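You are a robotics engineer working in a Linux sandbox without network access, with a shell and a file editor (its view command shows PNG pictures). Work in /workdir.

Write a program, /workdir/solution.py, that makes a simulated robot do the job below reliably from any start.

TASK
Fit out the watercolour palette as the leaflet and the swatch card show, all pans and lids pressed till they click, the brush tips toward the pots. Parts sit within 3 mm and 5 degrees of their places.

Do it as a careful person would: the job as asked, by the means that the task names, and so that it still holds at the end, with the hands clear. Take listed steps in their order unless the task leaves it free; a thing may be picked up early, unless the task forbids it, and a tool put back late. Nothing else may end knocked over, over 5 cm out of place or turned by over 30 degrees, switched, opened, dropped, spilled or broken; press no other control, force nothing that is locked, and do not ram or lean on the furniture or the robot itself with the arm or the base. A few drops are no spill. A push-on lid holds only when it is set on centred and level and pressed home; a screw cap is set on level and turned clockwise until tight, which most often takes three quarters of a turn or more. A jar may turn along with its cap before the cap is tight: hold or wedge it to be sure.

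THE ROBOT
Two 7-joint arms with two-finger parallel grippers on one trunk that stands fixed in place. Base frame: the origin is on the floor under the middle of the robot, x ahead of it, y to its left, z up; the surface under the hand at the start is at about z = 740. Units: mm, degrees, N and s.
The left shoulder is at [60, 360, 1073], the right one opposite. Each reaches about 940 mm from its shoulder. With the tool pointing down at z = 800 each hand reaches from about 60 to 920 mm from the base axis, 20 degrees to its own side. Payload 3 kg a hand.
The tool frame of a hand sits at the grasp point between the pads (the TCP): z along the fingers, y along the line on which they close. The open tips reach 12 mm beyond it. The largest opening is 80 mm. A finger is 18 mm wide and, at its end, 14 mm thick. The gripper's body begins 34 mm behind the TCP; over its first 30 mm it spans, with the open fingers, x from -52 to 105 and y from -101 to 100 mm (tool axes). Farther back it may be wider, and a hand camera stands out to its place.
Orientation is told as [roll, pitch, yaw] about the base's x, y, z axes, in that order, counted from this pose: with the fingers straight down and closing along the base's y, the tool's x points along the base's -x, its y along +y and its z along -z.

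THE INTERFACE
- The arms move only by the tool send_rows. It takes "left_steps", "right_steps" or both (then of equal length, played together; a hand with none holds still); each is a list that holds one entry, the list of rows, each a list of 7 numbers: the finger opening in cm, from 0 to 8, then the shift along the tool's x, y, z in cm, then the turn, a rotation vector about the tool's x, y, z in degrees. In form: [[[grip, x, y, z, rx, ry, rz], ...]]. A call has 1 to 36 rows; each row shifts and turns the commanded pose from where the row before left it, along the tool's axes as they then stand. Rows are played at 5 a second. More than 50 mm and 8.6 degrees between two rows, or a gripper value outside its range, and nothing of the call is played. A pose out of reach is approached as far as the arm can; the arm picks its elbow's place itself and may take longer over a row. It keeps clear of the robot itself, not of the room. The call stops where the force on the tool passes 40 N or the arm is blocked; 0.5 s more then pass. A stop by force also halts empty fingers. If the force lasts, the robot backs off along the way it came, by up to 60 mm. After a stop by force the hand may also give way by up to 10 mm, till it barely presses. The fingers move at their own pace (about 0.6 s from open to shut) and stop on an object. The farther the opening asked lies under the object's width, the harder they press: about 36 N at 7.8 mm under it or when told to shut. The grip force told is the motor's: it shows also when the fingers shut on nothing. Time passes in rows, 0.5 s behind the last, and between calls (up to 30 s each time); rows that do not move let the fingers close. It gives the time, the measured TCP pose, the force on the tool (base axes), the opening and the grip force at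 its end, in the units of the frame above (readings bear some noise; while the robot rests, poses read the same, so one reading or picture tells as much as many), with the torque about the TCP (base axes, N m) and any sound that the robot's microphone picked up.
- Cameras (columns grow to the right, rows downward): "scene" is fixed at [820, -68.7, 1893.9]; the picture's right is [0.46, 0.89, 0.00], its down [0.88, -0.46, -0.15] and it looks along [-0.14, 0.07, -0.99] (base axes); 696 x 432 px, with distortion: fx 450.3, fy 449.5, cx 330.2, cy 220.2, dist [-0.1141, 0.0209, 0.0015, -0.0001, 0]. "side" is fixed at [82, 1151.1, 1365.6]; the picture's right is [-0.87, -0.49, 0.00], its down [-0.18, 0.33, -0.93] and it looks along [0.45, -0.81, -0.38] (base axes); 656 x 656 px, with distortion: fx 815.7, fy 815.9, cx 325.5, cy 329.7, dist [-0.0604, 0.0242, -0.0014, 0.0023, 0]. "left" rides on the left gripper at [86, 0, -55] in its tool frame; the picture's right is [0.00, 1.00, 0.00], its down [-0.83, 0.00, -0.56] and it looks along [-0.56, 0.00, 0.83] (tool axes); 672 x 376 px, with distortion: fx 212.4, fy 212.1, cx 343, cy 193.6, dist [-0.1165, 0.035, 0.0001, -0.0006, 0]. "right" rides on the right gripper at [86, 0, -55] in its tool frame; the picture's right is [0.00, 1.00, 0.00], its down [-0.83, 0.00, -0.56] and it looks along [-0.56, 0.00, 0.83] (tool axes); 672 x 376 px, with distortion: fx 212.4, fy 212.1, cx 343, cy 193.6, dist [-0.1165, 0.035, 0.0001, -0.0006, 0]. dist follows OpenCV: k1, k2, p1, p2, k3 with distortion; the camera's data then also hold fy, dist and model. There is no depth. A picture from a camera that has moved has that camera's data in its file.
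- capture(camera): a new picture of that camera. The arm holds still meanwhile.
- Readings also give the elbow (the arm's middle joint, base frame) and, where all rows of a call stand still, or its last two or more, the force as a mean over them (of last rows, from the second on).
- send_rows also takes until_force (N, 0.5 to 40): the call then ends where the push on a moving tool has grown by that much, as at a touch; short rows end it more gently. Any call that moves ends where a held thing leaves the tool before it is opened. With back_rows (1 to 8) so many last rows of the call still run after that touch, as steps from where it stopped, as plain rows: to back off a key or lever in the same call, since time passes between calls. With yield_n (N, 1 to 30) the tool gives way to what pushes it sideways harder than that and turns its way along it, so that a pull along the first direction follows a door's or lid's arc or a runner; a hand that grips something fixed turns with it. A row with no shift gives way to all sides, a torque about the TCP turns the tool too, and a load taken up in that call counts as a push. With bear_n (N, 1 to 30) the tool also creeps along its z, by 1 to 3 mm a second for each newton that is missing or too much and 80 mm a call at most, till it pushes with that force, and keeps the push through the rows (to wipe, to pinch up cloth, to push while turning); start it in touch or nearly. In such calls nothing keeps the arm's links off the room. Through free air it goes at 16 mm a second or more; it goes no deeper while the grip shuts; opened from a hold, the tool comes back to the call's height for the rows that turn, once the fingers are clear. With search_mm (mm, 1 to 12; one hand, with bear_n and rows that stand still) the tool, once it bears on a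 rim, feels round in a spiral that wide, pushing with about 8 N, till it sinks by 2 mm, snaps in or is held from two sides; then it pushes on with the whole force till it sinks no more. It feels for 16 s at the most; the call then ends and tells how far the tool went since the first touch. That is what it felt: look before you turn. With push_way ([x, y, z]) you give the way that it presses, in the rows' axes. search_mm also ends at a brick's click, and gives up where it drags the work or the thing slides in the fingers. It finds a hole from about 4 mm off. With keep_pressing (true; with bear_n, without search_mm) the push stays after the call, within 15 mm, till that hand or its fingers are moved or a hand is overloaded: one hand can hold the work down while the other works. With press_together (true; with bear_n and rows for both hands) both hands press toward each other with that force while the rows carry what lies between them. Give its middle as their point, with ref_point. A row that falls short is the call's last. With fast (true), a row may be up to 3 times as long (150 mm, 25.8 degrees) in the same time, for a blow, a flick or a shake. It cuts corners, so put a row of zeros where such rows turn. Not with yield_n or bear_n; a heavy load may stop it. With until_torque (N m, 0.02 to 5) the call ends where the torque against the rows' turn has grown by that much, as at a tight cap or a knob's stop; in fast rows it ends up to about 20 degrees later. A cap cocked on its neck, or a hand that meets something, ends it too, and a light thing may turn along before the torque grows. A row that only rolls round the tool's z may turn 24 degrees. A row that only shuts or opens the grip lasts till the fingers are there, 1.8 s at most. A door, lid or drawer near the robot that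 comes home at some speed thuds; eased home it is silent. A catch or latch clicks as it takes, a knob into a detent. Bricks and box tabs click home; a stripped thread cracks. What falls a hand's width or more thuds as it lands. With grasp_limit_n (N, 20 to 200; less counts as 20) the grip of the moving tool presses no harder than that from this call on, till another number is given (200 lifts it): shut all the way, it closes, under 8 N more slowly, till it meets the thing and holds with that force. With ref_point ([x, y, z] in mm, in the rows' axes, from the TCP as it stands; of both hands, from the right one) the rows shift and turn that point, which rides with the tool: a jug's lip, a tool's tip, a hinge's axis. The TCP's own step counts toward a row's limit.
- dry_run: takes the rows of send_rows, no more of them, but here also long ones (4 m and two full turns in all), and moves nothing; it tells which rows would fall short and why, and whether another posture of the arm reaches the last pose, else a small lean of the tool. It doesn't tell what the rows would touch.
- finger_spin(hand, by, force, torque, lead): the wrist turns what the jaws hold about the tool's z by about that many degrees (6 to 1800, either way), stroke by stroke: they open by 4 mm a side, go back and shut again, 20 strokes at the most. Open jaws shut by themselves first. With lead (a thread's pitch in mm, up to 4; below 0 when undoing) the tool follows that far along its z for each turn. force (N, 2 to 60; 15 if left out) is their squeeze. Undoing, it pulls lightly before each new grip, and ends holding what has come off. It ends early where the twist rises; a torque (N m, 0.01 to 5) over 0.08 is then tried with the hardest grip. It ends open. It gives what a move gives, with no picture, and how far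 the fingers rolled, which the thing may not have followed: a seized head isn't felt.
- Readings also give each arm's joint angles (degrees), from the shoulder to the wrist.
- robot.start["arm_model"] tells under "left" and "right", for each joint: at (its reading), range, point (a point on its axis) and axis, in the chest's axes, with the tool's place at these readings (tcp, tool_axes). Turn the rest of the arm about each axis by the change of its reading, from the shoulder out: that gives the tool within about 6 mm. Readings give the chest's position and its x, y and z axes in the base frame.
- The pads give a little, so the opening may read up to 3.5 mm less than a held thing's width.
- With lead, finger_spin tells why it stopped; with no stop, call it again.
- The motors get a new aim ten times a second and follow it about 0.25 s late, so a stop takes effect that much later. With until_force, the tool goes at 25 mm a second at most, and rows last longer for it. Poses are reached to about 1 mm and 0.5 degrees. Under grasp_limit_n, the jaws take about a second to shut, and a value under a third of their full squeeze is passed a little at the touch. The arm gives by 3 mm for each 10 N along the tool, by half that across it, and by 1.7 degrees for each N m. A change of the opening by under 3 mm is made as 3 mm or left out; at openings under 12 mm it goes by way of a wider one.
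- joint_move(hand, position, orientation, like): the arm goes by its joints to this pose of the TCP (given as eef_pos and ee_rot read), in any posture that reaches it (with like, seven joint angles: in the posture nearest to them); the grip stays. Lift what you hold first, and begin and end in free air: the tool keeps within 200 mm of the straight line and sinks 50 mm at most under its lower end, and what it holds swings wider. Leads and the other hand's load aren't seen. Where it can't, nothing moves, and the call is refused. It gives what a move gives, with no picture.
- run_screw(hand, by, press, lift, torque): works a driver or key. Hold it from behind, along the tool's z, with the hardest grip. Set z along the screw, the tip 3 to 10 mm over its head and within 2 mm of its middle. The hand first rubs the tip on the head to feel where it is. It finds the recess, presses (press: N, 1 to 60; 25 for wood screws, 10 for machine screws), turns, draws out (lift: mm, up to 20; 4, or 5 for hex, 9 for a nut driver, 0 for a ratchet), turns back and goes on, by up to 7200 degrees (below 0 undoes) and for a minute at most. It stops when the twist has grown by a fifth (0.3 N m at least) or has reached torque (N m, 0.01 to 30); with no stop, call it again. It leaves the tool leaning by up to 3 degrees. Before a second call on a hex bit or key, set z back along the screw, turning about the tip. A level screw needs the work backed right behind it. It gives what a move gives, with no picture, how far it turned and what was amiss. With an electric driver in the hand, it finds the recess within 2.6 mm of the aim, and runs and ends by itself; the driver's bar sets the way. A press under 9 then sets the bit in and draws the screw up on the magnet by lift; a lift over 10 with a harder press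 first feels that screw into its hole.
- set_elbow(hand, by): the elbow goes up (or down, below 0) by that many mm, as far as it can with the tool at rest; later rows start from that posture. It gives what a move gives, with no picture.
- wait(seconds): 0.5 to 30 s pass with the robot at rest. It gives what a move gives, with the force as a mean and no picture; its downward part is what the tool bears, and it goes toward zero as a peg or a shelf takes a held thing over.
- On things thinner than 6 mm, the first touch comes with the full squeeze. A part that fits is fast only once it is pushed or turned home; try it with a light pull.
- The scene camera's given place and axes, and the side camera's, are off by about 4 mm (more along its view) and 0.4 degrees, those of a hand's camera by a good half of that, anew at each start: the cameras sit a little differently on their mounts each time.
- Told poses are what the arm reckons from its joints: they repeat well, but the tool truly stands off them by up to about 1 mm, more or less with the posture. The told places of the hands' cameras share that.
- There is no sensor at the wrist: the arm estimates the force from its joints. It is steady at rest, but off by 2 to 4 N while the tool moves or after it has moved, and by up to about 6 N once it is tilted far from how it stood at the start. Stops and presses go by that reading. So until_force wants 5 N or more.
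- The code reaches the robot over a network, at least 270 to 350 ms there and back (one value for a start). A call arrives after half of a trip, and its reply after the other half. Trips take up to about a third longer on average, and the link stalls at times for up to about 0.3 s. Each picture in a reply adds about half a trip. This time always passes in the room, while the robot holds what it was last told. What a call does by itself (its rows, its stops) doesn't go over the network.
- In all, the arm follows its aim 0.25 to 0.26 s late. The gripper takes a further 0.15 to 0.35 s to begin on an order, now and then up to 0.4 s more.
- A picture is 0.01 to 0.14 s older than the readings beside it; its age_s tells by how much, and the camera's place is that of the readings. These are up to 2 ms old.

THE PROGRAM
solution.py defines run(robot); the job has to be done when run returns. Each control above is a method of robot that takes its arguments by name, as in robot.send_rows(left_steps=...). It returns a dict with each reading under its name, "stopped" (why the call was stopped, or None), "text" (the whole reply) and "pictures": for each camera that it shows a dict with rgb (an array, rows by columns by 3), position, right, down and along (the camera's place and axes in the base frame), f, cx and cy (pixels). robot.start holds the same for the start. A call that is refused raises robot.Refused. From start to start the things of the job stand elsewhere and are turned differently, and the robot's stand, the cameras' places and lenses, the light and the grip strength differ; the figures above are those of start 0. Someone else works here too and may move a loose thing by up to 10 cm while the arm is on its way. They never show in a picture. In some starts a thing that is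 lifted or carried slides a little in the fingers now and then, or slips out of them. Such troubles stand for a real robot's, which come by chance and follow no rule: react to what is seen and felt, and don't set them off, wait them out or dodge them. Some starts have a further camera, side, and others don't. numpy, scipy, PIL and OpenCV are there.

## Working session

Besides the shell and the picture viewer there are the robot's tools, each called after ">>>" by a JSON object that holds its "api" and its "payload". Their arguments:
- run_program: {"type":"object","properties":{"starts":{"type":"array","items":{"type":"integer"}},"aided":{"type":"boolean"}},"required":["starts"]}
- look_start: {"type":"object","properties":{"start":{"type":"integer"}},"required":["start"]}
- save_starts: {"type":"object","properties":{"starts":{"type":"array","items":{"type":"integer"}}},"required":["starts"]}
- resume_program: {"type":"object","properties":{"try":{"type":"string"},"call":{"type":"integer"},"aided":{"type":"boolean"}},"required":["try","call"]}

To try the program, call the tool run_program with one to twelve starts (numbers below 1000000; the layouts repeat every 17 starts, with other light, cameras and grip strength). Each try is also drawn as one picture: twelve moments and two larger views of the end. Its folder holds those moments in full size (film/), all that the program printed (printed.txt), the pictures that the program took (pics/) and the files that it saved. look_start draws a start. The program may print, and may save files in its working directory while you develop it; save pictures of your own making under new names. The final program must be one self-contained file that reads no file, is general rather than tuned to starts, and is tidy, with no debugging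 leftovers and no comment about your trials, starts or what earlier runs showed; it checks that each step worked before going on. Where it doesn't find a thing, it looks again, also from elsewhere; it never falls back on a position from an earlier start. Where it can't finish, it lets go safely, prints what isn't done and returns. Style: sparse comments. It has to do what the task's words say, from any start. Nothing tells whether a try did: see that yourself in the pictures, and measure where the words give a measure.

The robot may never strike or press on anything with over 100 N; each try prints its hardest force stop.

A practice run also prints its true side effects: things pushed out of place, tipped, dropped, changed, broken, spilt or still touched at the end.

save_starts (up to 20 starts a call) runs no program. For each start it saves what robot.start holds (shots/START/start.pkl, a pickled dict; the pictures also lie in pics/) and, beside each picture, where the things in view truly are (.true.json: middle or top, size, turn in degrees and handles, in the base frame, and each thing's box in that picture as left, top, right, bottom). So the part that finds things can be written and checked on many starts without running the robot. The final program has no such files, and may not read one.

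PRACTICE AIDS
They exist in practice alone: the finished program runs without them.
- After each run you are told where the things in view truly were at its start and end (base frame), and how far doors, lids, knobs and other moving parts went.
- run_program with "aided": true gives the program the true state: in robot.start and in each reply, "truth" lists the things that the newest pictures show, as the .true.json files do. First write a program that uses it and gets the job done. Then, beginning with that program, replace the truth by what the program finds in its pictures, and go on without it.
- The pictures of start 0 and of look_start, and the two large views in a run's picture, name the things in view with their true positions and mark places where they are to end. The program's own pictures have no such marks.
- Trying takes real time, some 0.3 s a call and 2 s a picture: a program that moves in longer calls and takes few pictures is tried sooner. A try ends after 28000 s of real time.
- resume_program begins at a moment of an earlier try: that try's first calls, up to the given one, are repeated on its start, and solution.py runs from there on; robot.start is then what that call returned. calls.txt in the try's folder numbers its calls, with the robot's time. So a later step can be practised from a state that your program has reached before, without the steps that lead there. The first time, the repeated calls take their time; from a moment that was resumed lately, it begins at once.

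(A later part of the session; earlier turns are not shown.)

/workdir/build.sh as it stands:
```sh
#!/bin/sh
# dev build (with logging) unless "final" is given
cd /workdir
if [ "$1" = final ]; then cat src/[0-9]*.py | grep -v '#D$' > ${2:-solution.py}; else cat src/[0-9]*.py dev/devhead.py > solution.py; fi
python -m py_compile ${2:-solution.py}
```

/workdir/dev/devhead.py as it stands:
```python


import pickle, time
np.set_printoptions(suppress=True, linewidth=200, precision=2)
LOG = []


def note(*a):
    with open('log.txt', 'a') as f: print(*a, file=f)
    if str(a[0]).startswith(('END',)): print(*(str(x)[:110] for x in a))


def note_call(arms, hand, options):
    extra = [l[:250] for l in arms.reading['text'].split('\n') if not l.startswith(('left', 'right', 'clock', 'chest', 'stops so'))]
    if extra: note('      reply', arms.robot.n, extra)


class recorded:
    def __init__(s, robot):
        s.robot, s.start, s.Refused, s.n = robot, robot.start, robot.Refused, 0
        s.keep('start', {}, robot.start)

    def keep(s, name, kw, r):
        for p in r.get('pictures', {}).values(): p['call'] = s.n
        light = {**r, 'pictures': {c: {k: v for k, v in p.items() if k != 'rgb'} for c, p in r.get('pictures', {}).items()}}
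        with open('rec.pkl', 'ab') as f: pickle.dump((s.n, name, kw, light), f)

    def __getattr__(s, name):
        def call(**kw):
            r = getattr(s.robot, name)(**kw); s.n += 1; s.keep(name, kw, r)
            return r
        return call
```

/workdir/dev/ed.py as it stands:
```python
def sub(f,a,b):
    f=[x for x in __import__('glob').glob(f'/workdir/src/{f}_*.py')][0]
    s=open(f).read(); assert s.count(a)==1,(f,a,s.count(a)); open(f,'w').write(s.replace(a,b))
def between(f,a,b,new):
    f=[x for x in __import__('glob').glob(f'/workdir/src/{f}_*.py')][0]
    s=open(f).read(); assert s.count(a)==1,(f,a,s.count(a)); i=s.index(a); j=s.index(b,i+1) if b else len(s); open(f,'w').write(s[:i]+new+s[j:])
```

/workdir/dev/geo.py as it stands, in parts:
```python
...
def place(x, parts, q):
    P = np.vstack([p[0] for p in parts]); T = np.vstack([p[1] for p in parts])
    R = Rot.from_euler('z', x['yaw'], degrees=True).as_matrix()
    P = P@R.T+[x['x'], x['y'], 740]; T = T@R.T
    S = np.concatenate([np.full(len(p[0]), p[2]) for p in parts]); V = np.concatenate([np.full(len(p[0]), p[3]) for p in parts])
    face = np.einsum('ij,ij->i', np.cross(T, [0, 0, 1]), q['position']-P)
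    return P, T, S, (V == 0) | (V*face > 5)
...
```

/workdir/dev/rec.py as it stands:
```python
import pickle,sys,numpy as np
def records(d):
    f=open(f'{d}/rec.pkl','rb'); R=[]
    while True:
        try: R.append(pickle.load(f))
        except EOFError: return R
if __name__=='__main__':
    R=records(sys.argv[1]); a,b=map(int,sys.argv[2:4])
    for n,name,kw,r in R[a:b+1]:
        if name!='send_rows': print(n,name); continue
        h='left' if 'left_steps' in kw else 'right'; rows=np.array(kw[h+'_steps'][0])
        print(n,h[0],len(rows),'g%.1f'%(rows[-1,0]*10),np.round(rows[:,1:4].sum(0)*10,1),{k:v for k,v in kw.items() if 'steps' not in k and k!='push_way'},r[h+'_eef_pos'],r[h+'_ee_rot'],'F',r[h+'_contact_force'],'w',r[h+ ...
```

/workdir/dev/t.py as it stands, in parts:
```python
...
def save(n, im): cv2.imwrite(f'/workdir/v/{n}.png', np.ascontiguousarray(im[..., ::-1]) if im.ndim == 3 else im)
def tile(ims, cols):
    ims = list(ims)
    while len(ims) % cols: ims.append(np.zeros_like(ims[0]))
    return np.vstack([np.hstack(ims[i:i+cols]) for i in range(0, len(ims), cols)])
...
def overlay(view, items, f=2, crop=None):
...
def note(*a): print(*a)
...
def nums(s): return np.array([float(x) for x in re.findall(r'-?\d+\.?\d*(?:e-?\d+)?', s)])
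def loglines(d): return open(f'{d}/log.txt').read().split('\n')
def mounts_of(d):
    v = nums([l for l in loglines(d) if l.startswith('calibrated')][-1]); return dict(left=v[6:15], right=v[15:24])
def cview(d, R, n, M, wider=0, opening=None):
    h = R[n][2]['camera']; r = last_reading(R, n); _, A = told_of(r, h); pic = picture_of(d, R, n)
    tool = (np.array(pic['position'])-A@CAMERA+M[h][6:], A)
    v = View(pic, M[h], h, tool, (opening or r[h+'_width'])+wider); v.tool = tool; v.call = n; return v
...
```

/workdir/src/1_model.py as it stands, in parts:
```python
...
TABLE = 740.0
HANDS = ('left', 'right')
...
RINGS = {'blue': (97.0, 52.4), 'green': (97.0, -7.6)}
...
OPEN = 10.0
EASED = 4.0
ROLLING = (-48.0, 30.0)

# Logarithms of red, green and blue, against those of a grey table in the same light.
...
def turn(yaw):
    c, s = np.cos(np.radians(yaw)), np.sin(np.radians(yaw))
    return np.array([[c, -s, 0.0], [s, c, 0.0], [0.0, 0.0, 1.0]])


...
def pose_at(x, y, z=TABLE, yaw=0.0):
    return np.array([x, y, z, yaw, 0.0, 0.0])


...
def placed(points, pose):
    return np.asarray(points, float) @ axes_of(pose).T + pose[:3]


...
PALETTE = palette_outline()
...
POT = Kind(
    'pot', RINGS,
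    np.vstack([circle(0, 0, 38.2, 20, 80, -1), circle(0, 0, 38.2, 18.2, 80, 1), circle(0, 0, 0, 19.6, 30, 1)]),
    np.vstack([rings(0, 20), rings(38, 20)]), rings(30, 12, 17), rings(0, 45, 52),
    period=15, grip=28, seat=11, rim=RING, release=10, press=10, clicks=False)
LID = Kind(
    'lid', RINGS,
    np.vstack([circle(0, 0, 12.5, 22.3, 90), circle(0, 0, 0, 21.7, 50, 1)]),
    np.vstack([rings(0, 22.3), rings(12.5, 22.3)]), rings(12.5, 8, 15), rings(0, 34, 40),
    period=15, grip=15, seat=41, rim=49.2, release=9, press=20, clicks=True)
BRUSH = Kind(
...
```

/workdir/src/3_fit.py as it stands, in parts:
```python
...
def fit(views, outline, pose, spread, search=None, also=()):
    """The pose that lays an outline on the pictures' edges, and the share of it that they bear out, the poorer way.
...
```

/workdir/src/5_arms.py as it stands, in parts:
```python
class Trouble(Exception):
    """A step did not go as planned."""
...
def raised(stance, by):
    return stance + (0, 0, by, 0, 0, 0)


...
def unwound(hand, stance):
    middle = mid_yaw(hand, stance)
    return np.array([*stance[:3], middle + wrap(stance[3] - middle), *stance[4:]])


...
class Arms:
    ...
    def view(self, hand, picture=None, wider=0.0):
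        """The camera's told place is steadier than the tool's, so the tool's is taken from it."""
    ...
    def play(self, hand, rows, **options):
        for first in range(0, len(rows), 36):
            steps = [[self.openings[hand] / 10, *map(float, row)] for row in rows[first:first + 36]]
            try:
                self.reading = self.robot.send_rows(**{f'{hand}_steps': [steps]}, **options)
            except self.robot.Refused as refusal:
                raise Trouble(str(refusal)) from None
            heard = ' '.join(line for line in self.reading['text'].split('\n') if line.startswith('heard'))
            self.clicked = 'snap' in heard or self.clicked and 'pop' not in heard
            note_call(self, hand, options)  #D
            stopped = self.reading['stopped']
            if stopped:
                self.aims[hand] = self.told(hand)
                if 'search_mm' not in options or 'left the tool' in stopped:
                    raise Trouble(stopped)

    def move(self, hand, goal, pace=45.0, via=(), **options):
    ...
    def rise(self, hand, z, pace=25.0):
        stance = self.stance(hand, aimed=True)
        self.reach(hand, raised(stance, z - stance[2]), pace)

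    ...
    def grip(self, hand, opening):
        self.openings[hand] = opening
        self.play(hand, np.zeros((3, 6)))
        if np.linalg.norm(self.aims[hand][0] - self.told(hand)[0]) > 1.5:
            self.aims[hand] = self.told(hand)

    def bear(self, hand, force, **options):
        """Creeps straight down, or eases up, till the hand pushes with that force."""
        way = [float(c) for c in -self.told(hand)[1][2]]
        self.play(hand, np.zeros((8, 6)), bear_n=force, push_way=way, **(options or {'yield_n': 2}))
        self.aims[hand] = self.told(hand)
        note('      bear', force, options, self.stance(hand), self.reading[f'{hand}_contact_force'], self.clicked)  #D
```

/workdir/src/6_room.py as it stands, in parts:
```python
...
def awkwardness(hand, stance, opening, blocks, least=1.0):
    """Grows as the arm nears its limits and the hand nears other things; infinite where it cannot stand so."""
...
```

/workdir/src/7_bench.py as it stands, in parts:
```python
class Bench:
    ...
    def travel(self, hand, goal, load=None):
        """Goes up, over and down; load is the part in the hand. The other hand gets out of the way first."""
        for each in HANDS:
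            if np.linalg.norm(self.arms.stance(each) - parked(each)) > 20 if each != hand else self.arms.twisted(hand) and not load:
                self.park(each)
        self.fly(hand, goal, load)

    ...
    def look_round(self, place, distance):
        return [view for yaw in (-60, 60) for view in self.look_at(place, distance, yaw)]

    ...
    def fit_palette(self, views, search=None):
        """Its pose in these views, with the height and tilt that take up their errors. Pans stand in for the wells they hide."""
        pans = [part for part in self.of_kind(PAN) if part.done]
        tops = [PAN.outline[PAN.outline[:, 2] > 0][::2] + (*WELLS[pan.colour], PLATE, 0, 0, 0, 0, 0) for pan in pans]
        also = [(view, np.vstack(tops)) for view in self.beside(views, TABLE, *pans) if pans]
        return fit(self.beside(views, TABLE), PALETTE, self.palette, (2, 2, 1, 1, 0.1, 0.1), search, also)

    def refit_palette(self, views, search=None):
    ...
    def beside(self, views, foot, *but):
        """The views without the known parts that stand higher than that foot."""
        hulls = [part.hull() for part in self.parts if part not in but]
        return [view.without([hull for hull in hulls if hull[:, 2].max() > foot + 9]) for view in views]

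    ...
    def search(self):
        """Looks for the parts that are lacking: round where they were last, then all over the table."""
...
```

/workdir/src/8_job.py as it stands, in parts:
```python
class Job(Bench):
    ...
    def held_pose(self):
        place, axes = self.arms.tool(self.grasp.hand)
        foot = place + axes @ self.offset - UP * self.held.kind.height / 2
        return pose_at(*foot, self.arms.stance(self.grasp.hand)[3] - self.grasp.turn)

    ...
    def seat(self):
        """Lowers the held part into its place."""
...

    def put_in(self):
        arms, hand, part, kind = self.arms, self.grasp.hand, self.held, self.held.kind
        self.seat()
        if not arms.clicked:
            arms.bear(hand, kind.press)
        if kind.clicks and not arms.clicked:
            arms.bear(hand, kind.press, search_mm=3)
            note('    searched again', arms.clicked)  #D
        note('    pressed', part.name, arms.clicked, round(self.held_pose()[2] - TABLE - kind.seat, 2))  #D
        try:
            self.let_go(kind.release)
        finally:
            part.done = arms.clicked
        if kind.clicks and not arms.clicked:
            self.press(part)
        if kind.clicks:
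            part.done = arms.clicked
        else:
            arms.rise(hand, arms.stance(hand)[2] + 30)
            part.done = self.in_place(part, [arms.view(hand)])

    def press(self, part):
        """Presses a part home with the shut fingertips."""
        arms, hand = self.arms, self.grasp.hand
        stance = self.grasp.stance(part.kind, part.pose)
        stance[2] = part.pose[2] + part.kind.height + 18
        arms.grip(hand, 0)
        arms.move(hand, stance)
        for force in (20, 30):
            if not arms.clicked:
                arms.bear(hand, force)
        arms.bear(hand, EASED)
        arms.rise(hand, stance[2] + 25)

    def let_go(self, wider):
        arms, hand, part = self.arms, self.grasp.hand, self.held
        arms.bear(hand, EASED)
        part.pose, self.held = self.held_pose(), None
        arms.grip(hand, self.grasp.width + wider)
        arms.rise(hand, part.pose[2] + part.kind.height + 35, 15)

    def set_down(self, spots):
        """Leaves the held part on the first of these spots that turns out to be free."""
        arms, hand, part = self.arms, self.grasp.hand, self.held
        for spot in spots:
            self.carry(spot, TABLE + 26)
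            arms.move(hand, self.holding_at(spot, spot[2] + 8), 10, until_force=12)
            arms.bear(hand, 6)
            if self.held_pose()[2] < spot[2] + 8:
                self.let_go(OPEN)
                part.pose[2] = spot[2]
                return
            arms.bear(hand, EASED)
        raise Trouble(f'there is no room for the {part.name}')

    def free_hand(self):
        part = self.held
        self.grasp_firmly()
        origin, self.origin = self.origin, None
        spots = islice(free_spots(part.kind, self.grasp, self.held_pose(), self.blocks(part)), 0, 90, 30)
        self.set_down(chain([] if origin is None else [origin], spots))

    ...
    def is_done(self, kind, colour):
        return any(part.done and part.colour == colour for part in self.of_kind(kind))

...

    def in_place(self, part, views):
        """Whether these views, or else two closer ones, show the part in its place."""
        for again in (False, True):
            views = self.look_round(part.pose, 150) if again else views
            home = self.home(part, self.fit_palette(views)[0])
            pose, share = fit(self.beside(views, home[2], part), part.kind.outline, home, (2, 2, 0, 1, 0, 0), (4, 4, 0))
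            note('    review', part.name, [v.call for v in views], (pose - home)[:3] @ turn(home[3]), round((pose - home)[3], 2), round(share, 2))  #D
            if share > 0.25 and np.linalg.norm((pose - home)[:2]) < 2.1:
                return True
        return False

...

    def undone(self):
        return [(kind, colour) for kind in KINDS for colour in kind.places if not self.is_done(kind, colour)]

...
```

View /workdir/runs/017_start24/film.png

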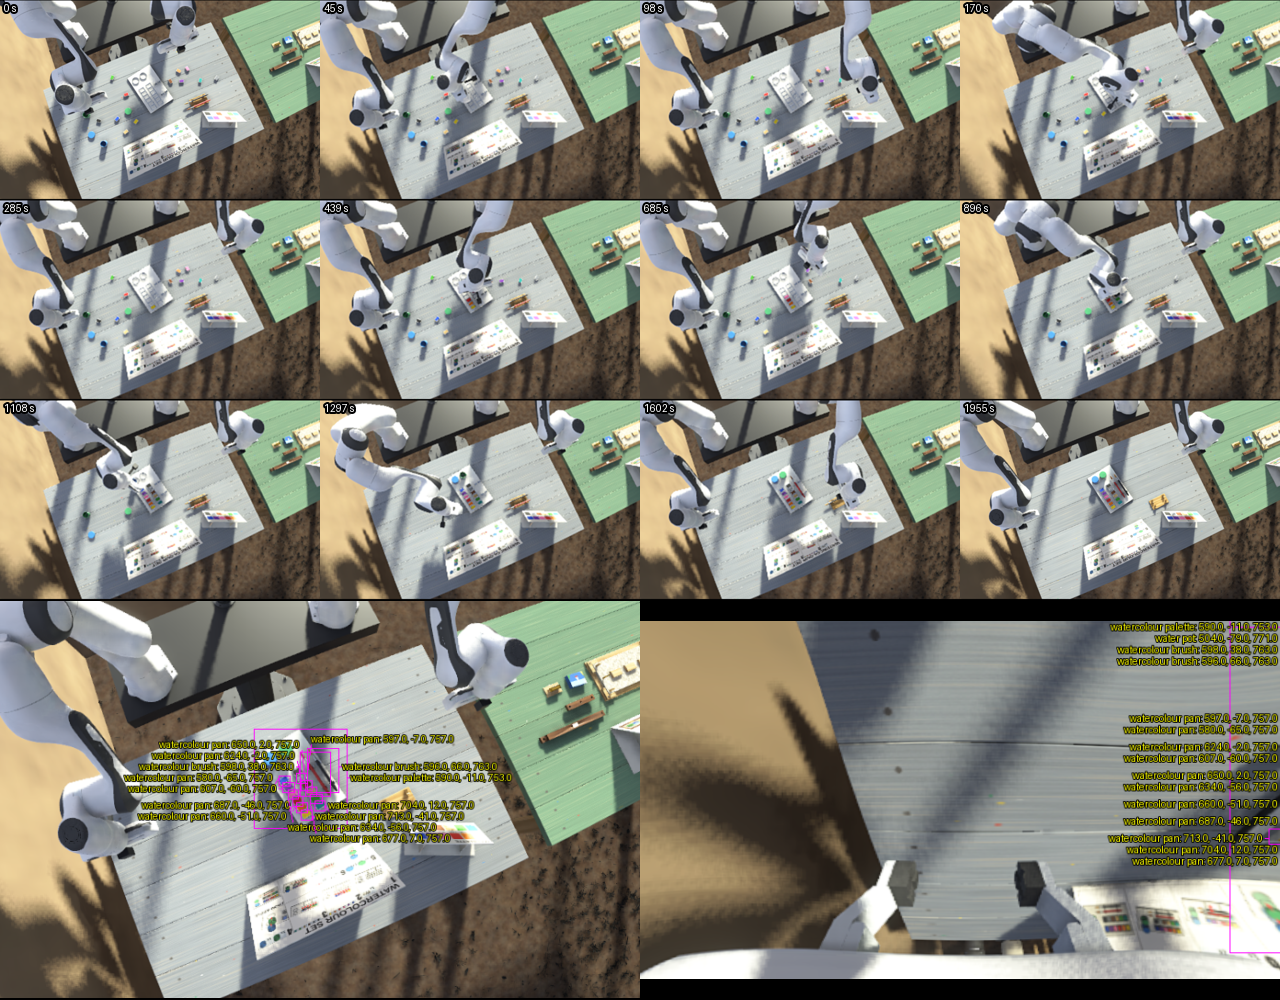

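```bash
cd /workdir && grep -h '    review' runs/01[1-7]*/log.txt | grep ',' | grep -E 'lid' | sed -E 's/ +/ /g' | cut -c8-70 | paste - - ; python - <<'E'
exec(open('/workdir/dev/t.py').read())
d='runs/017_start24'; R=records(d); M=mounts_of(d)
pl=nums([l for l in loglines(d) if l.startswith('    palette [758')][0].split(']')[1]); print(pl)
P=pose_at(*pl[:2],TABLE,pl[3]); ims=[]
for n in (758,760,762,764):
    v=cview(d,R,n,M)
    ims.append(cv2.resize(overlay(v,[(LID.outline,pose_at(*placed((*RINGS[c],41),P))) for c in RINGS],4,620),(420,420)))
save('a',tile(ims,4))
E
```

```text
 green lid [527, 529] [ 0.13 -0.96 0. ] 0.0 0.63	 blue lid [527, 529] [ 0.67 -0.8 0. ] 0.0 0.74
 blue lid [507, 509] [-0.08 0.11 0. ] 0.0 0.65	 green lid [507, 509] [-0.29 0.05 0. ] 0.0 0.61
 blue lid [528, 530] [ 0.34 -0.13 0. ] 0.0 0.57	 green lid [528, 530] [-0.36 -0.45 0. ] 0.0 0.52
 blue lid [530, 532] [-1.16 -1.33 0. ] 0.0 0.64	 green lid [530, 532] [-1.63 0.42 0. ] 0.0 0.55
 blue lid [585, 587] [-1.27 -1.44 0. ] 0.0 0.53	 green lid [585, 587] [-1.16 0.79 0. ] 0.0 0.5
 green lid [894, 898] [-1.07 -0.75 0. ] 0.0 0.62	 green lid [1420, 1424] [-1.33 -0.58 0. ] 0.0 0.58
 blue lid [518, 520] [-2.21 -1.75 0. ] -0.0 0.62	 blue lid [526, 528] [-1.64 -0.97 0. ] 0.0 0.56
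 green lid [518, 520] [-1.06 -0.16 0. ] 0.0 0.45	 blue lid [579, 581] [-1.94 -1.8 0. ] -0.0 0.56
 blue lid [583, 585] [-1.65 -0.95 0. ] 0.0 0.6	 green lid [579, 581] [-1.09 -0.24 0. ] 0.0 0.42
 blue lid [887, 889] [ 0.44 -1.34 0. ] 0.0 0.57	 green lid [887, 889] [ 0.63 -0.29 0. ] 0.0 0.59
 blue lid [758, 760] [2.43 0.07 0. ] -0.0 0.3	 blue lid [762, 764] [2.5 0.67 0. ] 0.0 0.64
 green lid [758, 760] [-1.92 -0.29 0. ] 0.0 0.48	 green lid [855, 858] [-1.97 0.02 0. ] 0.0 0.51
[590.35 -10.97 739.92 190.38  -0.05   0.14]
```

View /workdir/v/a.png

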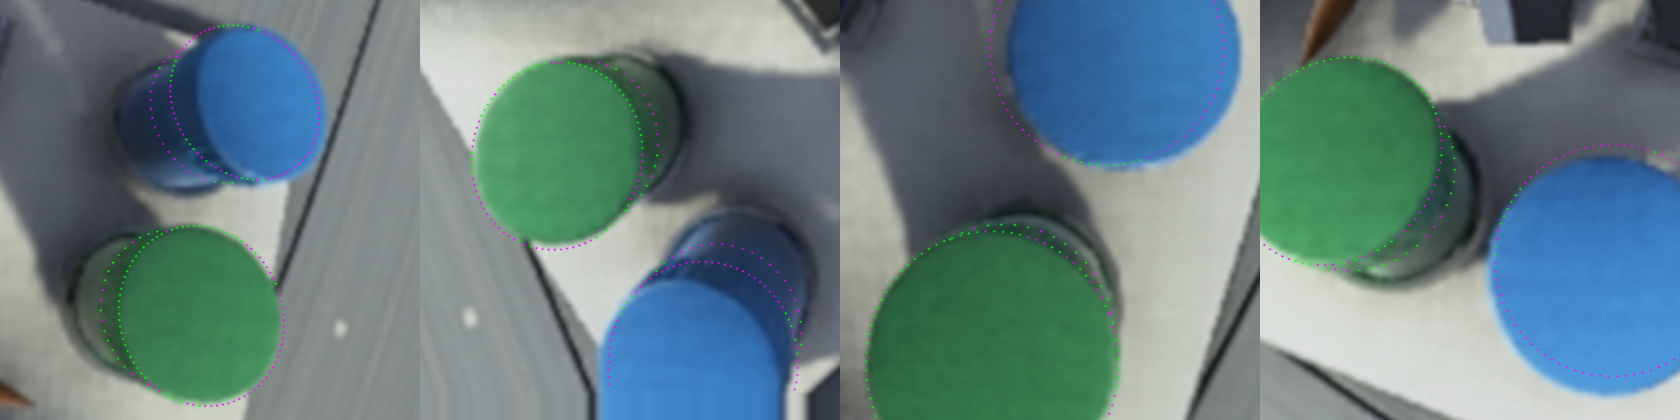

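```bash
cd /workdir && ls runs/017_start24 runs/017_start24/film | head -30; ls runs/017_start24/pics | grep -v png | tail -3; awk '/STEP blue lid 1241/{t=1} /STEP green lid 1283/{t=0} t' runs/017_start24/log.txt | tail -14 | cut -c1-200; cat > /tmp/t4.py <<'E'
exec(open('/workdir/dev/t.py').read())
d=sys.argv[1]; R=records(d); M=mounts_of(d)
for calls in eval(sys.argv[2]):
    vs=[cview(d,R,n,M) for n in calls]
    pl=nums([l for l in loglines(d) if l.startswith('    palette')][-1].split(']')[1])
    P,_=fit(vs,PALETTE,pose_at(*pl[:2],TABLE,pl[3]),(2,2,1,1,.1,.1),(2,2,1))
    for c in RINGS:
        home=pose_at(*placed((*RINGS[c],41),P),P[3]); q,s=fit(vs,LID.outline,home,(3,3,3,0,4,4),(4,4,0))
        print(calls,c,(q-home)[:3]@turn(P[3]),q[4:]@turn(P[3])[:2,:2],round(s,2))
E
python /tmp/t4.py runs/017_start24 "[(614,616,618),(758,760,762,764,770,772),(855,858,860,862)]"
```

```text
runs/017_start24:
calls.txt
film
film.png
log.txt
pics
printed.txt
rec.pkl
solution.py

runs/017_start24/film:
00_0s.png
01_45s.png
02_98s.png
03_170s.png
04_285s.png
05_439s.png
06_685s.png
07_896s.png
08_1108s.png
09_1297s.png
10_1602s.png
11_1955s.png
926_left.json
928_left.json
930_left.json
    pot [ 0.56 -0.74] 0.74
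      move right [503.67 -79.11 815.84 145.3    0.     0.  ] miss [-0.44 -0.38 -0.65] [-0.1  0.3  0.1]
      slack right 591 [-0.01  0.51 -0.1 ] aim off [-0.35 -0.06 -0.38]
    in hand 591 [0.12 0.31 0.  ] 0.58
    palette [589, 591] [589.34 -11.64 739.98 190.29   0.     0.08] 0.65
    pot [ 0.25 -0.54] 0.54
      move right [503.91 -79.37 805.43 145.29   0.     0.  ] miss [-0.04 -0.13  0.02] [-0.2  -0.2   0.09]
      bear 7 {} [503.97 -79.4  795.95 145.2   -0.3   -0.5 ] [-0.4, -0.2, 3.6] False
    first blue lid off [-0.11 -0.08  0.11] 0.22
      reply 594 ['heard: snap']
      bear 20 {} [504.17 -79.2  794.45 145.2   -0.3   -0.2 ] [1.1, -1.7, 20.2] True
    pressed blue lid True -1.28
      bear 4.0 {} [503.37 -80.   794.85 145.2   -0.1   -0.3 ] [0.4, 1.0, 4.3] True
      move right [503.27 -80.6  827.62 145.2   -0.1   -0.2 ] miss [-0.3  -0.2   0.03] [-0. -0.  0.]Traceback (most recent call last):
  File "/tmp/t4.py", line 4, in <module>
    vs=[cview(d,R,n,M) for n in calls]
        ~~~~~^^^^^^^^^
  File "<string>", line 103, in cview
KeyError: 'camera'
```

```bash
cd /workdir && python - <<'E'
import sys; sys.path.insert(0,'dev')
from rec import records
R=records('runs/017_start24')
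print([n for n in range(596,700) if R[n][1]=='capture'])
for n in range(674,686):
    r=R[n][3]
    if R[n][1]=='send_rows': print(n,{k:v for k,v in R[n][2].items() if 'steps' not in k},r['right_eef_pos'],r['right_ee_rot'],r['right_contact_force'],r['right_width'])
E
awk '/STEP green lid 1442/{t=1} /STEP red brush/{t=0} t' runs/017_start24/log.txt | grep -E 'reply|palette' | cut -c1-300
```

```text
[601, 606, 616, 618, 620, 622, 624, 626, 629, 633, 636, 638, 640, 642, 644, 646, 650, 654, 669, 674, 677, 679, 689, 694]
675 {} [399.9, -60.9, 785.9] [0.0, -0.1, 134.8] [-0.7, 0.1, -1.0] 43.9
676 {} [491.5, -21.2, 829.0] [-0.1, 0.0, 145.2] [-0.7, -1.0, -1.5] 43.9
678 {} [493.0, -21.6, 815.5] [-0.1, 0.0, 145.1] [-0.3, -1.5, 1.8] 43.9
680 {} [492.4, -20.3, 805.5] [-0.1, 0.0, 145.6] [0.7, -2.0, -1.3] 43.9
681 {'bear_n': 7, 'push_way': [-0.0, 0.0017453283658983086, 0.9999984769132875], 'yield_n': 2} [491.8, -20.0, 803.4] [0.3, 0.7, 145.8] [0.1, -1.3, 6.6] 43.9
682 {'bear_n': 10, 'push_way': [-0.01221700083524717, -0.00523557306966098, 0.9999116629308932], 'search_mm': 3} [491.8, -20.9, 795.9] [-0.1, -0.1, 145.9] [-1.3, -1.8, 1.6] 43.9
683 {'bear_n': 4.0, 'push_way': [0.0017453283658983088, 0.001745325707611866, 0.9999969538288951], 'yield_n': 2} [492.1, -20.9, 795.8] [-0.1, -0.1, 145.9] [-1.4, -2.2, 3.5] 43.9
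684 {} [491.9, -21.3, 794.1] [-0.1, -0.1, 145.9] [0.3, -0.8, 0.5] 54.0
685 {} [491.6, -20.7, 829.1] [-0.1, -0.1, 145.9] [-0.2, -1.7, -2.3] 54.0
    palette [677] [589.28 -11.55 739.92 190.22  -0.11   0.05] 0.65
    palette [677, 679] [589.28 -11.58 739.86 190.23  -0.11   0.06] 0.65
      reply 682 ['the right tool went since the first touch: [0.0, -0.9, -7.6]', 'heard: snap', 'stopped in row 8 (right hand): it sank and bears again, or is held from two sides; the commanded pose is now the measured one']
```

```bash
cd /workdir && python /tmp/t4.py runs/017_start24 "[(616,618,620,622),(636,638,640,642),(758,760,762,764,770,772),(855,858,860,862)]"; python /tmp/t4.py runs/014_start20 "[(579,581,583,585)]";  python /tmp/t4.py runs/014_start18 "[(518,520,526,528)]"
```

```text
(616, 618, 620, 622) blue [ 0.87 -0.74 -2.88] [-4.61 -2.43] 0.71
(616, 618, 620, 622) green [-3.53  1.35 -4.07] [-2.4  -1.33] 0.39
(636, 638, 640, 642) blue [ 0.03  0.31 -2.99] [1.54 3.08] 0.76
(636, 638, 640, 642) green [ -0.92  -0.05 -10.13] [-9.92 -3.72] 0.56
(758, 760, 762, 764, 770, 772) blue [2.44 0.21 0.05] [-3.56  1.83] 0.63
(758, 760, 762, 764, 770, 772) green [-1.2   0.35 -1.71] [2.9  2.87] 0.67
(855, 858, 860, 862) blue [ 0.77  0.33 -1.9 ] [1.99 3.98] 0.69
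(855, 858, 860, 862) green [-0.14 -0.2  -2.28] [1.29 2.79] 0.71
(579, 581, 583, 585) blue [-1.34 -0.59 -1.29] [-0.77  2.7 ] 0.69
(579, 581, 583, 585) green [-0.8   0.4  -0.18] [3.46 3.04] 0.61Traceback (most recent call last):
  File "/tmp/t4.py", line 4, in <module>
    vs=[cview(d,R,n,M) for n in calls]
        ~~~~~^^^^^^^^^
  File "<string>", line 103, in cview
KeyError: 'camera'
```

```bash
cd /workdir && python - <<'E'
exec(open('dev/ed.py').read())
sub(1,"grip=15, seat=41,","grip=15, seat=39.5,")
sub(5,'''                if 'search_mm' not in options or 'left the tool' in stopped:
                    raise Trouble(stopped)''','''                expected = self.openings[hand] > 0 if 'left the tool' in stopped else 'search_mm' in options
                if not expected:
                    raise Trouble(stopped)''')
between(8,'''    def put_in(self):''','''    def set_down(self''','''    def put_in(self):
        arms, hand, part, kind = self.arms, self.grasp.hand, self.held, self.held.kind
        arms.clicked = False
        try:
            self.seat()
            if not arms.clicked:
                arms.bear(hand, kind.press)
            if kind.clicks and not arms.clicked:
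                arms.bear(hand, kind.press, search_mm=3)
                note('    searched again', arms.clicked)  #D
            note('    pressed', part.name, arms.clicked, round(self.held_pose()[2] - TABLE - kind.seat, 2))  #D
            arms.bear(hand, EASED)
        except Trouble:
            if not arms.clicked:
                raise
        self.let_go(kind.release)
        if kind.clicks and not arms.clicked:
            self.press(part)
        if kind.clicks:
            part.done = arms.clicked
        else:
            arms.rise(hand, arms.stance(hand)[2] + 30)
            part.done = self.miss(part, [arms.view(hand)]) < NEAR

    def press(self, part):
        """Presses a part home with the shut fingertips."""
        arms, blocks = self.arms, self.blocks()
        stances = [np.array([*part.pose[:2], part.pose[2] + part.kind.height + 20, part.pose[3] + turned, 0, 0]) for turned in range(0, 360, 90)]
        hand, stance = min(product(HANDS, stances), key=lambda o: awkwardness(*o, 0, blocks) + np.linalg.norm(unwound(*o) - arms.stance(o[0])) / 200)
        self.travel(hand, raised(stance, 20))
        arms.grip(hand, 0)
        arms.move(hand, stance)
        arms.clicked = False
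        for force in (20, 20 if part.done else 30):
            if not arms.clicked:
                arms.bear(hand, force)
        arms.bear(hand, EASED)
        arms.rise(hand, stance[2] + 25)

    def let_go(self, wider):
        arms, hand, part = self.arms, self.grasp.hand, self.held
        part.pose, self.held = self.held_pose(), None
        arms.grip(hand, self.grasp.width + wider)
        arms.rise(hand, part.pose[2] + part.kind.height + 35, 15)

''')
sub(8,'''            arms.bear(hand, 6)
            if self.held_pose()[2] < spot[2] + 8:
                self.let_go(OPEN)
                part.pose[2] = spot[2]
                return
            arms.bear(hand, EASED)
''','''            arms.bear(hand, 6)
            arms.bear(hand, EASED)
            if self.held_pose()[2] < spot[2] + 8:
                self.let_go(OPEN)
                part.pose[2] = spot[2]
                return
''')
between(8,'''    def in_place(self''','''    def undone(self''','''    def miss(self, part, views):
        """How far from its place these views, or else two closer ones, show the part; infinite if they do not show it."""
        for again in (False, True):
            views = self.look_round(part.pose, 150) if again else views
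            home = self.home(part, self.fit_palette(views)[0])
            pose, share = fit(self.beside(views, home[2], part), part.kind.outline, home, (2, 2, 0, 1, 0, 0), (4, 4, 0))
            note('    review', part.name, [v.call for v in views], (pose - home)[:3] @ turn(home[3]), round((pose - home)[3], 2), round(share, 2))  #D
            miss = np.linalg.norm((pose - home)[:2]) if share > 0.25 else np.inf
            if miss < NEAR:
                break
        return miss

    def review(self):
        """Checks that all that was put in is still in its place. A shut lid vouches for its pot."""
        if self.held:
            self.free_hand()
        self.search()
        views = self.look_round(self.palette, 190)
        self.refit_palette(views)
        for part in self.parts:
            if part.done and not (part.kind is POT and self.is_done(LID, part.colour)):
                miss = self.miss(part, views)
                if part.kind.clicks and NEAR <= miss < np.inf:
                    self.press(part)
                else:
                    part.done = miss < NEAR

''')
sub(1,"EASED = 4.0\n","EASED = 4.0\nNEAR = 2.1\n")
E
./build.sh; grep -h -A3 'press' src/8_job.py | head -0; grep -h 'pressed' runs/01[3467]*/log.txt | awk '{print $3,$4}' | sort | uniq -c; grep -c 'searched again' runs/01[3467]*/log.txt
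```

```text
     18 brush False
     13 lid True
      1 pan False
     93 pan True
     13 pot False
runs/013_start5/log.txt:0
runs/013_start6/log.txt:0
runs/014_start18/log.txt:0
runs/014_start19/log.txt:0
runs/014_start20/log.txt:0
runs/016_start21/log.txt:0
runs/016_start22/log.txt:0
runs/017_start23/log.txt:0
runs/017_start24/log.txt:0
```

```bash
cd /workdir && python - <<'E'
exec(open('dev/ed.py').read())
sub(8,'''        self.let_go(kind.release)
        if kind.clicks and not arms.clicked:
            self.press(part)
        if kind.clicks:
            part.done = arms.clicked
''','''        part.done = arms.clicked
        self.let_go(kind.release)
        if kind.clicks:
            part.done = arms.clicked or self.press(part)
''')
sub(8,'''        """Presses a part home with the shut fingertips."""''','''        """Presses a part home with the shut fingertips, and tells whether it clicked."""''')
sub(8,'''        for force in (20, 20 if part.done else 30):''','''        for force in (20, 30):''')
sub(8,'''        arms.rise(hand, stance[2] + 25)
''','''        arms.rise(hand, stance[2] + 25)
        return arms.clicked
''')
E
./build.sh; cp -r src /tmp/src_ctx6a
```

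```text
(no output)
```

>>> {"api": "run_program", "payload": {"starts": [25,26,27,28,29,30]}}

```text
start 25: the program ran to its end; ended at 1008 s after 493 calls; force stops 0; side effects: none; picture: runs/018_start25/film.png
truly, at the start (base frame, mm): watercolour palette middle [486.0, 39.0, 753.0], turned -119.0 degrees; water pot middle [468.0, -205.0, 759.0], turned 89.0 degrees; water pot middle [543.0, -309.0, 759.0], turned -50.0 degrees; watercolour brush middle [730.0, 233.0, 758.0], turned -96.0 degrees; watercolour brush middle [690.0, 237.0, 758.0], turned -96.0 degrees; watercolour pan middle [684.0, -16.0, 746.0], turned -65.0 degrees; watercolour pan middle [538.0, 455.0, 746.0], turned -9.0 degrees; watercolour pan middle [496.0, -399.0, 746.0], turned 173.0 degrees; watercolour pan middle [632.0, 317.0, 746.0], turned -51.0 degrees; watercolour pan middle [406.0, 275.0, 746.0], turned -11.0 degrees; watercolour pan middle [697.0, -420.0, 746.0], turned -22.0 degrees; watercolour pan middle [443.0, 381.0, 746.0], turned -35.0 degrees; watercolour pan middle [711.0, -101.0, 746.0], turned -137.0 degrees; watercolour pan middle [655.0, -204.0, 746.0], turned 143.0 degrees; watercolour pan middle [580.0, 303.0, 746.0], turned -60.0 degrees; watercolour pan middle [730.0, 68.0, 746.0], turned -68.0 degrees
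truly, at the end (base frame, mm): watercolour palette middle [486.0, 39.0, 753.0], turned -119.0 degrees; water pot middle [485.0, -71.0, 770.0], turned 94.0 degrees; water pot middle [432.0, -42.0, 770.0], turned -19.0 degrees; watercolour brush middle [454.0, 78.0, 763.0], turned -119.0 degrees; watercolour brush middle [431.0, 92.0, 763.0], turned -119.0 degrees; watercolour pan middle [588.0, 115.0, 757.0], turned -119.0 degrees; watercolour pan middle [575.0, 92.0, 757.0], turned 61.0 degrees; watercolour pan middle [562.0, 68.0, 757.0], turned -119.0 degrees; watercolour pan middle [549.0, 45.0, 757.0], turned -119.0 degrees; watercolour pan middle [536.0, 21.0, 757.0], turned 61.0 degrees; watercolour pan middle [523.0, -3.0, 757.0], turned 61.0 degrees; watercolour pan middle [541.0, 142.0, 757.0], turned 61.0 degrees; watercolour pan middle [528.0, 118.0, 757.0], turned -119.0 degrees; watercolour pan middle [515.0, 94.0, 757.0], turned 60.0 degrees; watercolour pan middle [502.0, 71.0, 757.0], turned -120.0 degrees; watercolour pan middle [489.0, 47.0, 757.0], turned -120.0 degrees
yellow pan: the yellow pan is not where it was
END [] 18 1007.5

start 26: the program ran to its end; ended at 3611 s after 1568 calls; force stops 1, the hardest at 40 N; side effects: none; picture: runs/018_start26/film.png
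truly, at the start (base frame, mm): watercolour palette middle [537.0, 20.0, 753.0], turned -83.0 degrees; water pot middle [833.0, -452.0, 759.0], turned 171.0 degrees; water pot middle [747.0, -275.0, 759.0], turned -77.0 degrees; watercolour brush middle [770.0, 299.0, 758.0], turned -90.0 degrees; watercolour brush middle [730.0, 299.0, 758.0], turned -90.0 degrees; watercolour pan middle [560.0, -194.0, 746.0], turned -54.0 degrees; watercolour pan middle [461.0, 392.0, 746.0], turned -87.0 degrees; watercolour pan middle [624.0, -281.0, 746.0], turned 4.0 degrees; watercolour pan middle [650.0, 218.0, 746.0], turned -86.0 degrees; watercolour pan middle [750.0, 65.0, 746.0], turned -116.0 degrees; watercolour pan middle [472.0, -382.0, 746.0], turned 90.0 degrees; watercolour pan middle [521.0, 341.0, 746.0], turned -125.0 degrees; watercolour pan middle [738.0, -447.0, 746.0], turned 66.0 degrees; watercolour pan middle [700.0, -123.0, 746.0], turned 150.0 degrees; watercolour pan middle [752.0, 422.0, 746.0], turned 50.0 degrees; watercolour pan middle [540.0, 263.0, 746.0], turned 10.0 degrees
truly, at the end (base frame, mm): watercolour palette middle [539.0, 20.0, 753.0], turned -83.0 degrees; water pot middle [602.0, -70.0, 770.0], turned 180.0 degrees; water pot middle [542.0, -78.0, 770.0], turned -67.0 degrees; watercolour brush middle [490.0, 33.0, 763.0], turned -83.0 degrees; watercolour brush middle [463.0, 31.0, 763.0], turned -83.0 degrees; watercolour pan middle [577.0, 141.0, 757.0], turned 97.0 degrees; watercolour pan middle [580.0, 115.0, 757.0], turned -83.0 degrees; watercolour pan middle [583.0, 88.0, 757.0], turned 97.0 degrees; watercolour pan middle [586.0, 61.0, 757.0], turned -83.0 degrees; watercolour pan middle [590.0, 34.0, 757.0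], turned -84.0 degrees; watercolour pan middle [593.0, 7.0, 757.0], turned 97.0 degrees; watercolour pan middle [523.0, 135.0, 757.0], turned -83.0 degrees; watercolour pan middle [526.0, 108.0, 757.0], turned 97.0 degrees; watercolour pan middle [530.0, 81.0, 757.0], turned 97.0 degrees; watercolour pan middle [533.0, 54.0, 757.0], turned 97.0 degrees; watercolour pan middle [536.0, 28.0, 757.0], turned 97.0 degrees
yellow pan: the orange pan is not where it was
yellow pan: stopped in row 3 (right hand): the force on the tool passed its limit at 40 N (the readings are from after the stop); the commanded pose is now the measured one
yellow pan: the yellow pan is not where it was
yellow pan: the yellow pan is not where it was
red pan: the palette is not where it was
red pan: stopped in row 3 (right hand): the held thing left the tool; the commanded pose is now the measured one
red pan: the red pan is not in the hand
red pan: the palette is not where it was
red pan: the palette is not where it was
red pan: the palette is not where it was
red pan: the palette is not where it was
teal pan: stopped in row 3 (left hand): the held thing left the tool; the commanded pose is now the measured one
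teal pan: the teal pan is not in the hand
yellow pan: the yellow pan is not where it was
END [] 18 3611.0

start 27: the program ran to its end; ended at 904 s after 460 calls; force stops 0; side effects: none; picture: runs/018_start27/film.png
truly, at the start (base frame, mm): watercolour palette middle [576.0, -92.0, 753.0], turned 165.0 degrees; water pot middle [881.0, -420.0, 759.0], turned -179.0 degrees; water pot middle [733.0, -336.0, 759.0], turned -170.0 degrees; watercolour brush middle [683.0, 287.0, 758.0], turned -62.0 degrees; watercolour brush middle [648.0, 268.0, 758.0], turned -62.0 degrees; watercolour pan middle [536.0, -462.0, 746.0], turned -83.0 degrees; watercolour pan middle [580.0, 151.0, 746.0], turned 171.0 degrees; watercolour pan middle [449.0, -305.0, 746.0], turned -80.0 degrees; watercolour pan middle [481.0, 85.0, 746.0], turned 6.0 degrees; watercolour pan middle [396.0, 288.0, 746.0], turned 84.0 degrees; watercolour pan middle [605.0, -367.0, 746.0], turned 138.0 degrees; watercolour pan middle [644.0, 87.0, 746.0], turned 17.0 degrees; watercolour pan middle [816.0, -364.0, 746.0], turned 171.0 degrees; watercolour pan middle [780.0, -214.0, 746.0], turned 109.0 degrees; watercolour pan middle [539.0, 178.0, 746.0], turned -173.0 degrees; watercolour pan middle [784.0, 59.0, 746.0], turned 102.0 degrees
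truly, at the end (base frame, mm): watercolour palette middle [576.0, -92.0, 753.0], turned 165.0 degrees; water pot middle [468.0, -117.0, 770.0], turned -145.0 degrees; water pot middle [485.0, -58.0, 770.0], turned -171.0 degrees; watercolour brush middle [607.0, -52.0, 763.0], turned 165.0 degrees; watercolour brush middle [614.0, -25.0, 763.0], turned 165.0 degrees; watercolour pan middle [674.0, -173.0, 757.0], turned -16.0 degrees; watercolour pan middle [648.0, -166.0, 757.0], turned 164.0 degrees; watercolour pan middle [622.0, -159.0, 757.0], turned 164.0 degrees; watercolour pan middle [596.0, -152.0, 757.0], turned -15.0 degrees; watercolour pan middle [570.0, -144.0, 757.0], turned 164.0 degrees; watercolour pan middle [544.0, -137.0, 757.0], turned 164.0 degrees; watercolour pan middle [688.0, -121.0, 757.0], turned -16.0 degrees; watercolour pan middle [662.0, -114.0, 757.0], turned 165.0 degrees; watercolour pan middle [636.0, -107.0, 757.0], turned 165.0 degrees; watercolour pan middle [610.0, -100.0, 757.0], turned 165.0 degrees; watercolour pan middle [584.0, -92.0, 757.0], turned 165.0 degrees
END [] 18 903.8

start 28: the program ran to its end; ended at 958 s after 489 calls; force stops 0; side effects: none; picture: runs/018_start28/film.png
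truly, at the start (base frame, mm): watercolour palette middle [690.0, 0.0, 753.0], turned -90.0 degrees; water pot middle [486.0, -84.0, 759.0], turned 87.0 degrees; water pot middle [804.0, -255.0, 759.0], turned 167.0 degrees; watercolour brush middle [744.0, 264.0, 758.0], turned -102.0 degrees; watercolour brush middle [705.0, 272.0, 758.0], turned -102.0 degrees; watercolour pan middle [505.0, -163.0, 746.0], turned 88.0 degrees; watercolour pan middle [604.0, 405.0, 746.0], turned -74.0 degrees; watercolour pan middle [821.0, -155.0, 746.0], turned -137.0 degrees; watercolour pan middle [527.0, 248.0, 746.0], turned -148.0 degrees; watercolour pan middle [567.0, 22.0, 746.0], turned -6.0 degrees; watercolour pan middle [841.0, -440.0, 746.0], turned 41.0 degrees; watercolour pan middle [486.0, 64.0, 746.0], turned 69.0 degrees; watercolour pan middle [474.0, 1.0, 746.0], turned -47.0 degrees; watercolour pan middle [609.0, -337.0, 746.0], turned 145.0 degrees; watercolour pan middle [509.0, 113.0, 746.0], turned -66.0 degrees; watercolour pan middle [841.0, 72.0, 746.0], turned 6.0 degrees
truly, at the end (base frame, mm): watercolour palette middle [691.0, 0.0, 753.0], turned -90.0 degrees; water pot middle [743.0, -97.0, 770.0], turned 73.0 degrees; water pot middle [682.0, -96.0, 770.0], turned 171.0 degrees; watercolour brush middle [644.0, 19.0, 763.0], turned -90.0 degrees; watercolour brush middle [616.0, 20.0, 763.0], turned -90.0 degrees; watercolour pan middle [743.0, 116.0, 757.0], turned 91.0 degrees; watercolour pan middle [743.0, 89.0, 757.0], turned -91.0 degrees; watercolour pan middle [743.0, 62.0, 757.0], turned -90.0 degrees; watercolour pan middle [743.0, 35.0, 757.0], turned -90.0 degrees; watercolour pan middle [743.0, 8.0, 757.0], turned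 -90.0 degrees; watercolour pan middle [743.0, -19.0, 757.0], turned 90.0 degrees; watercolour pan middle [689.0, 116.0, 757.0], turned 90.0 degrees; watercolour pan middle [689.0, 89.0, 757.0], turned -91.0 degrees; watercolour pan middle [689.0, 62.0, 757.0], turned 90.0 degrees; watercolour pan middle [689.0, 35.0, 757.0], turned -90.0 degrees; watercolour pan middle [689.0, 8.0, 757.0], turned 90.0 degrees
black pan: the black pan is not where it was
END [] 18 958.2

start 29: the program ran to its end; ended at 1015 s after 502 calls; force stops 0; side effects: none; picture: runs/018_start29/film.png
truly, at the start (base frame, mm): watercolour palette middle [444.0, 30.0, 753.0], turned 174.0 degrees; water pot middle [566.0, -225.0, 759.0], turned 87.0 degrees; water pot middle [690.0, -260.0, 759.0], turned -52.0 degrees; watercolour brush middle [715.0, 300.0, 758.0], turned -62.0 degrees; watercolour brush middle [679.0, 282.0, 758.0], turned -62.0 degrees; watercolour pan middle [609.0, -433.0, 746.0], turned -119.0 degrees; watercolour pan middle [647.0, 92.0, 746.0], turned -165.0 degrees; watercolour pan middle [428.0, -286.0, 746.0], turned 102.0 degrees; watercolour pan middle [468.0, 169.0, 746.0], turned -131.0 degrees; watercolour pan middle [452.0, 396.0, 746.0], turned 4.0 degrees; watercolour pan middle [539.0, -338.0, 746.0], turned 103.0 degrees; watercolour pan middle [400.0, 270.0, 746.0], turned -70.0 degrees; watercolour pan middle [567.0, -288.0, 746.0], turned 23.0 degrees; watercolour pan middle [649.0, -331.0, 746.0], turned 48.0 degrees; watercolour pan middle [565.0, 394.0, 746.0], turned -17.0 degrees; watercolour pan middle [661.0, -47.0, 746.0], turned 45.0 degrees
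truly, at the end (base frame, mm): watercolour palette middle [444.0, 28.0, 753.0], turned 174.0 degrees; water pot middle [341.0, -12.0, 770.0], turned 110.0 degrees; water pot middle [348.0, 47.0, 770.0], turned -58.0 degrees; watercolour brush middle [468.0, 72.0, 763.0], turned 174.0 degrees; watercolour brush middle [470.0, 100.0, 763.0], turned 174.0 degrees; watercolour pan middle [553.0, -36.0, 757.0], turned 174.0 degrees; watercolour pan middle [526.0, -33.0, 757.0], turned 173.0 degrees; watercolour pan middle [500.0, -30.0, 757.0], turned 174.0 degrees; watercolour pan middle [473.0, -27.0, 757.0], turned 174.0 degrees; watercolour pan middle [446.0, -24.0, 757.0], turned -6.0 degrees; watercolour pan middle [419.0, -21.0, 757.0], turned 174.0 degrees; watercolour pan middle [559.0, 18.0, 757.0], turned -6.0 degrees; watercolour pan middle [532.0, 21.0, 757.0], turned -6.0 degrees; watercolour pan middle [505.0, 24.0, 757.0], turned -6.0 degrees; watercolour pan middle [479.0, 26.0, 757.0], turned -6.0 degrees; watercolour pan middle [452.0, 29.0, 757.0], turned -7.0 degrees
teal pan: the teal pan is not in the hand
brown pan: stopped in row 6 (left hand): the held thing left the tool; the commanded pose is now the measured one
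brown pan: the brown pan is not in the hand
END [] 18 1015.3

start 30: the program ran to its end; ended at 848 s after 440 calls; force stops 0; side effects: none; picture: runs/018_start30/film.png
truly, at the start (base frame, mm): watercolour palette middle [494.0, 35.0, 753.0], turned -157.0 degrees; water pot middle [616.0, -367.0, 759.0], turned 8.0 degrees; water pot middle [454.0, -392.0, 759.0], turned -102.0 degrees; watercolour brush middle [806.0, 318.0, 758.0], turned -109.0 degrees; watercolour brush middle [769.0, 331.0, 758.0], turned -109.0 degrees; watercolour pan middle [721.0, -253.0, 746.0], turned 26.0 degrees; watercolour pan middle [559.0, 440.0, 746.0], turned -44.0 degrees; watercolour pan middle [693.0, -320.0, 746.0], turned -82.0 degrees; watercolour pan middle [614.0, 259.0, 746.0], turned 167.0 degrees; watercolour pan middle [543.0, 225.0, 746.0], turned -65.0 degrees; watercolour pan middle [619.0, -276.0, 746.0], turned -91.0 degrees; watercolour pan middle [575.0, 333.0, 746.0], turned 18.0 degrees; watercolour pan middle [521.0, -228.0, 746.0], turned -179.0 degrees; watercolour pan middle [561.0, -481.0, 746.0], turned -135.0 degrees; watercolour pan middle [769.0, 63.0, 746.0], turned 19.0 degrees; watercolour pan middle [613.0, 384.0, 746.0], turned -28.0 degrees
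truly, at the end (base frame, mm): watercolour palette middle [493.0, 35.0, 753.0], turned -156.0 degrees; water pot middle [425.0, -51.0, 770.0], turned 48.0 degrees; water pot middle [401.0, 4.0, 770.0], turned -96.0 degrees; watercolour brush middle [491.0, 85.0, 763.0], turned -156.0 degrees; watercolour brush middle [480.0, 111.0, 763.0], turned -156.0 degrees; watercolour pan middle [721.0, -253.0, 746.0], turned 26.0 degrees; watercolour pan middle [596.0, 23.0, 757.0], turned 24.0 degrees; watercolour pan middle [571.0, 12.0, 757.0], turned -156.0 degrees; watercolour pan middle [546.0, 2.0, 757.0], turned -156.0 degrees; watercolour pan middle [522.0, -9.0, 757.0], turned 24.0 degrees; watercolour pan middle [497.0, -20.0, 757.0], turned 24.0 degrees; watercolour pan middle [599.0, 83.0, 757.0], turned 24.0 degrees; watercolour pan middle [574.0, 73.0, 757.0], turned -156.0 degrees; watercolour pan middle [549.0, 62.0, 757.0], turned -157.0 degrees; watercolour pan middle [525.0, 51.0, 757.0], turned 24.0 degrees; watercolour pan middle [500.0, 40.0, 757.0], turned 23.0 degrees
yellow pan: there is no way to take the yellow pan
yellow pan: there is no way to take the yellow pan
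yellow pan: there is no way to take the yellow pan
yellow pan: there is no way to take the yellow pan
yellow pan: there is no way to take the yellow pan
yellow pan: there is no way to take the yellow pan
yellow pan: there is no way to take the yellow pan
yellow pan: there is no way to take the yellow pan
yellow pan: there is no way to take the yellow pan
yellow pan: there is no way to take the yellow pan
yellow pan: there is no way to take the yellow pan
yellow pan: there is no way to take the yellow pan
yellow pan: there is no way to take the yellow pan
yellow pan: there is no way to take the yellow pan
yellow pan: there is no way to take the yellow pan
yellow pan: there is no way to take the yellow pan
yellow pan: there is no way to take the yellow pan
yellow pan: there is no way to take the yellow pan
yellow pan: there is no way to take the yellow pan
yellow pan: there is no way to take the yellow pan
not done: the yellow pan
END ['yellow pan'] 18 848.2
```

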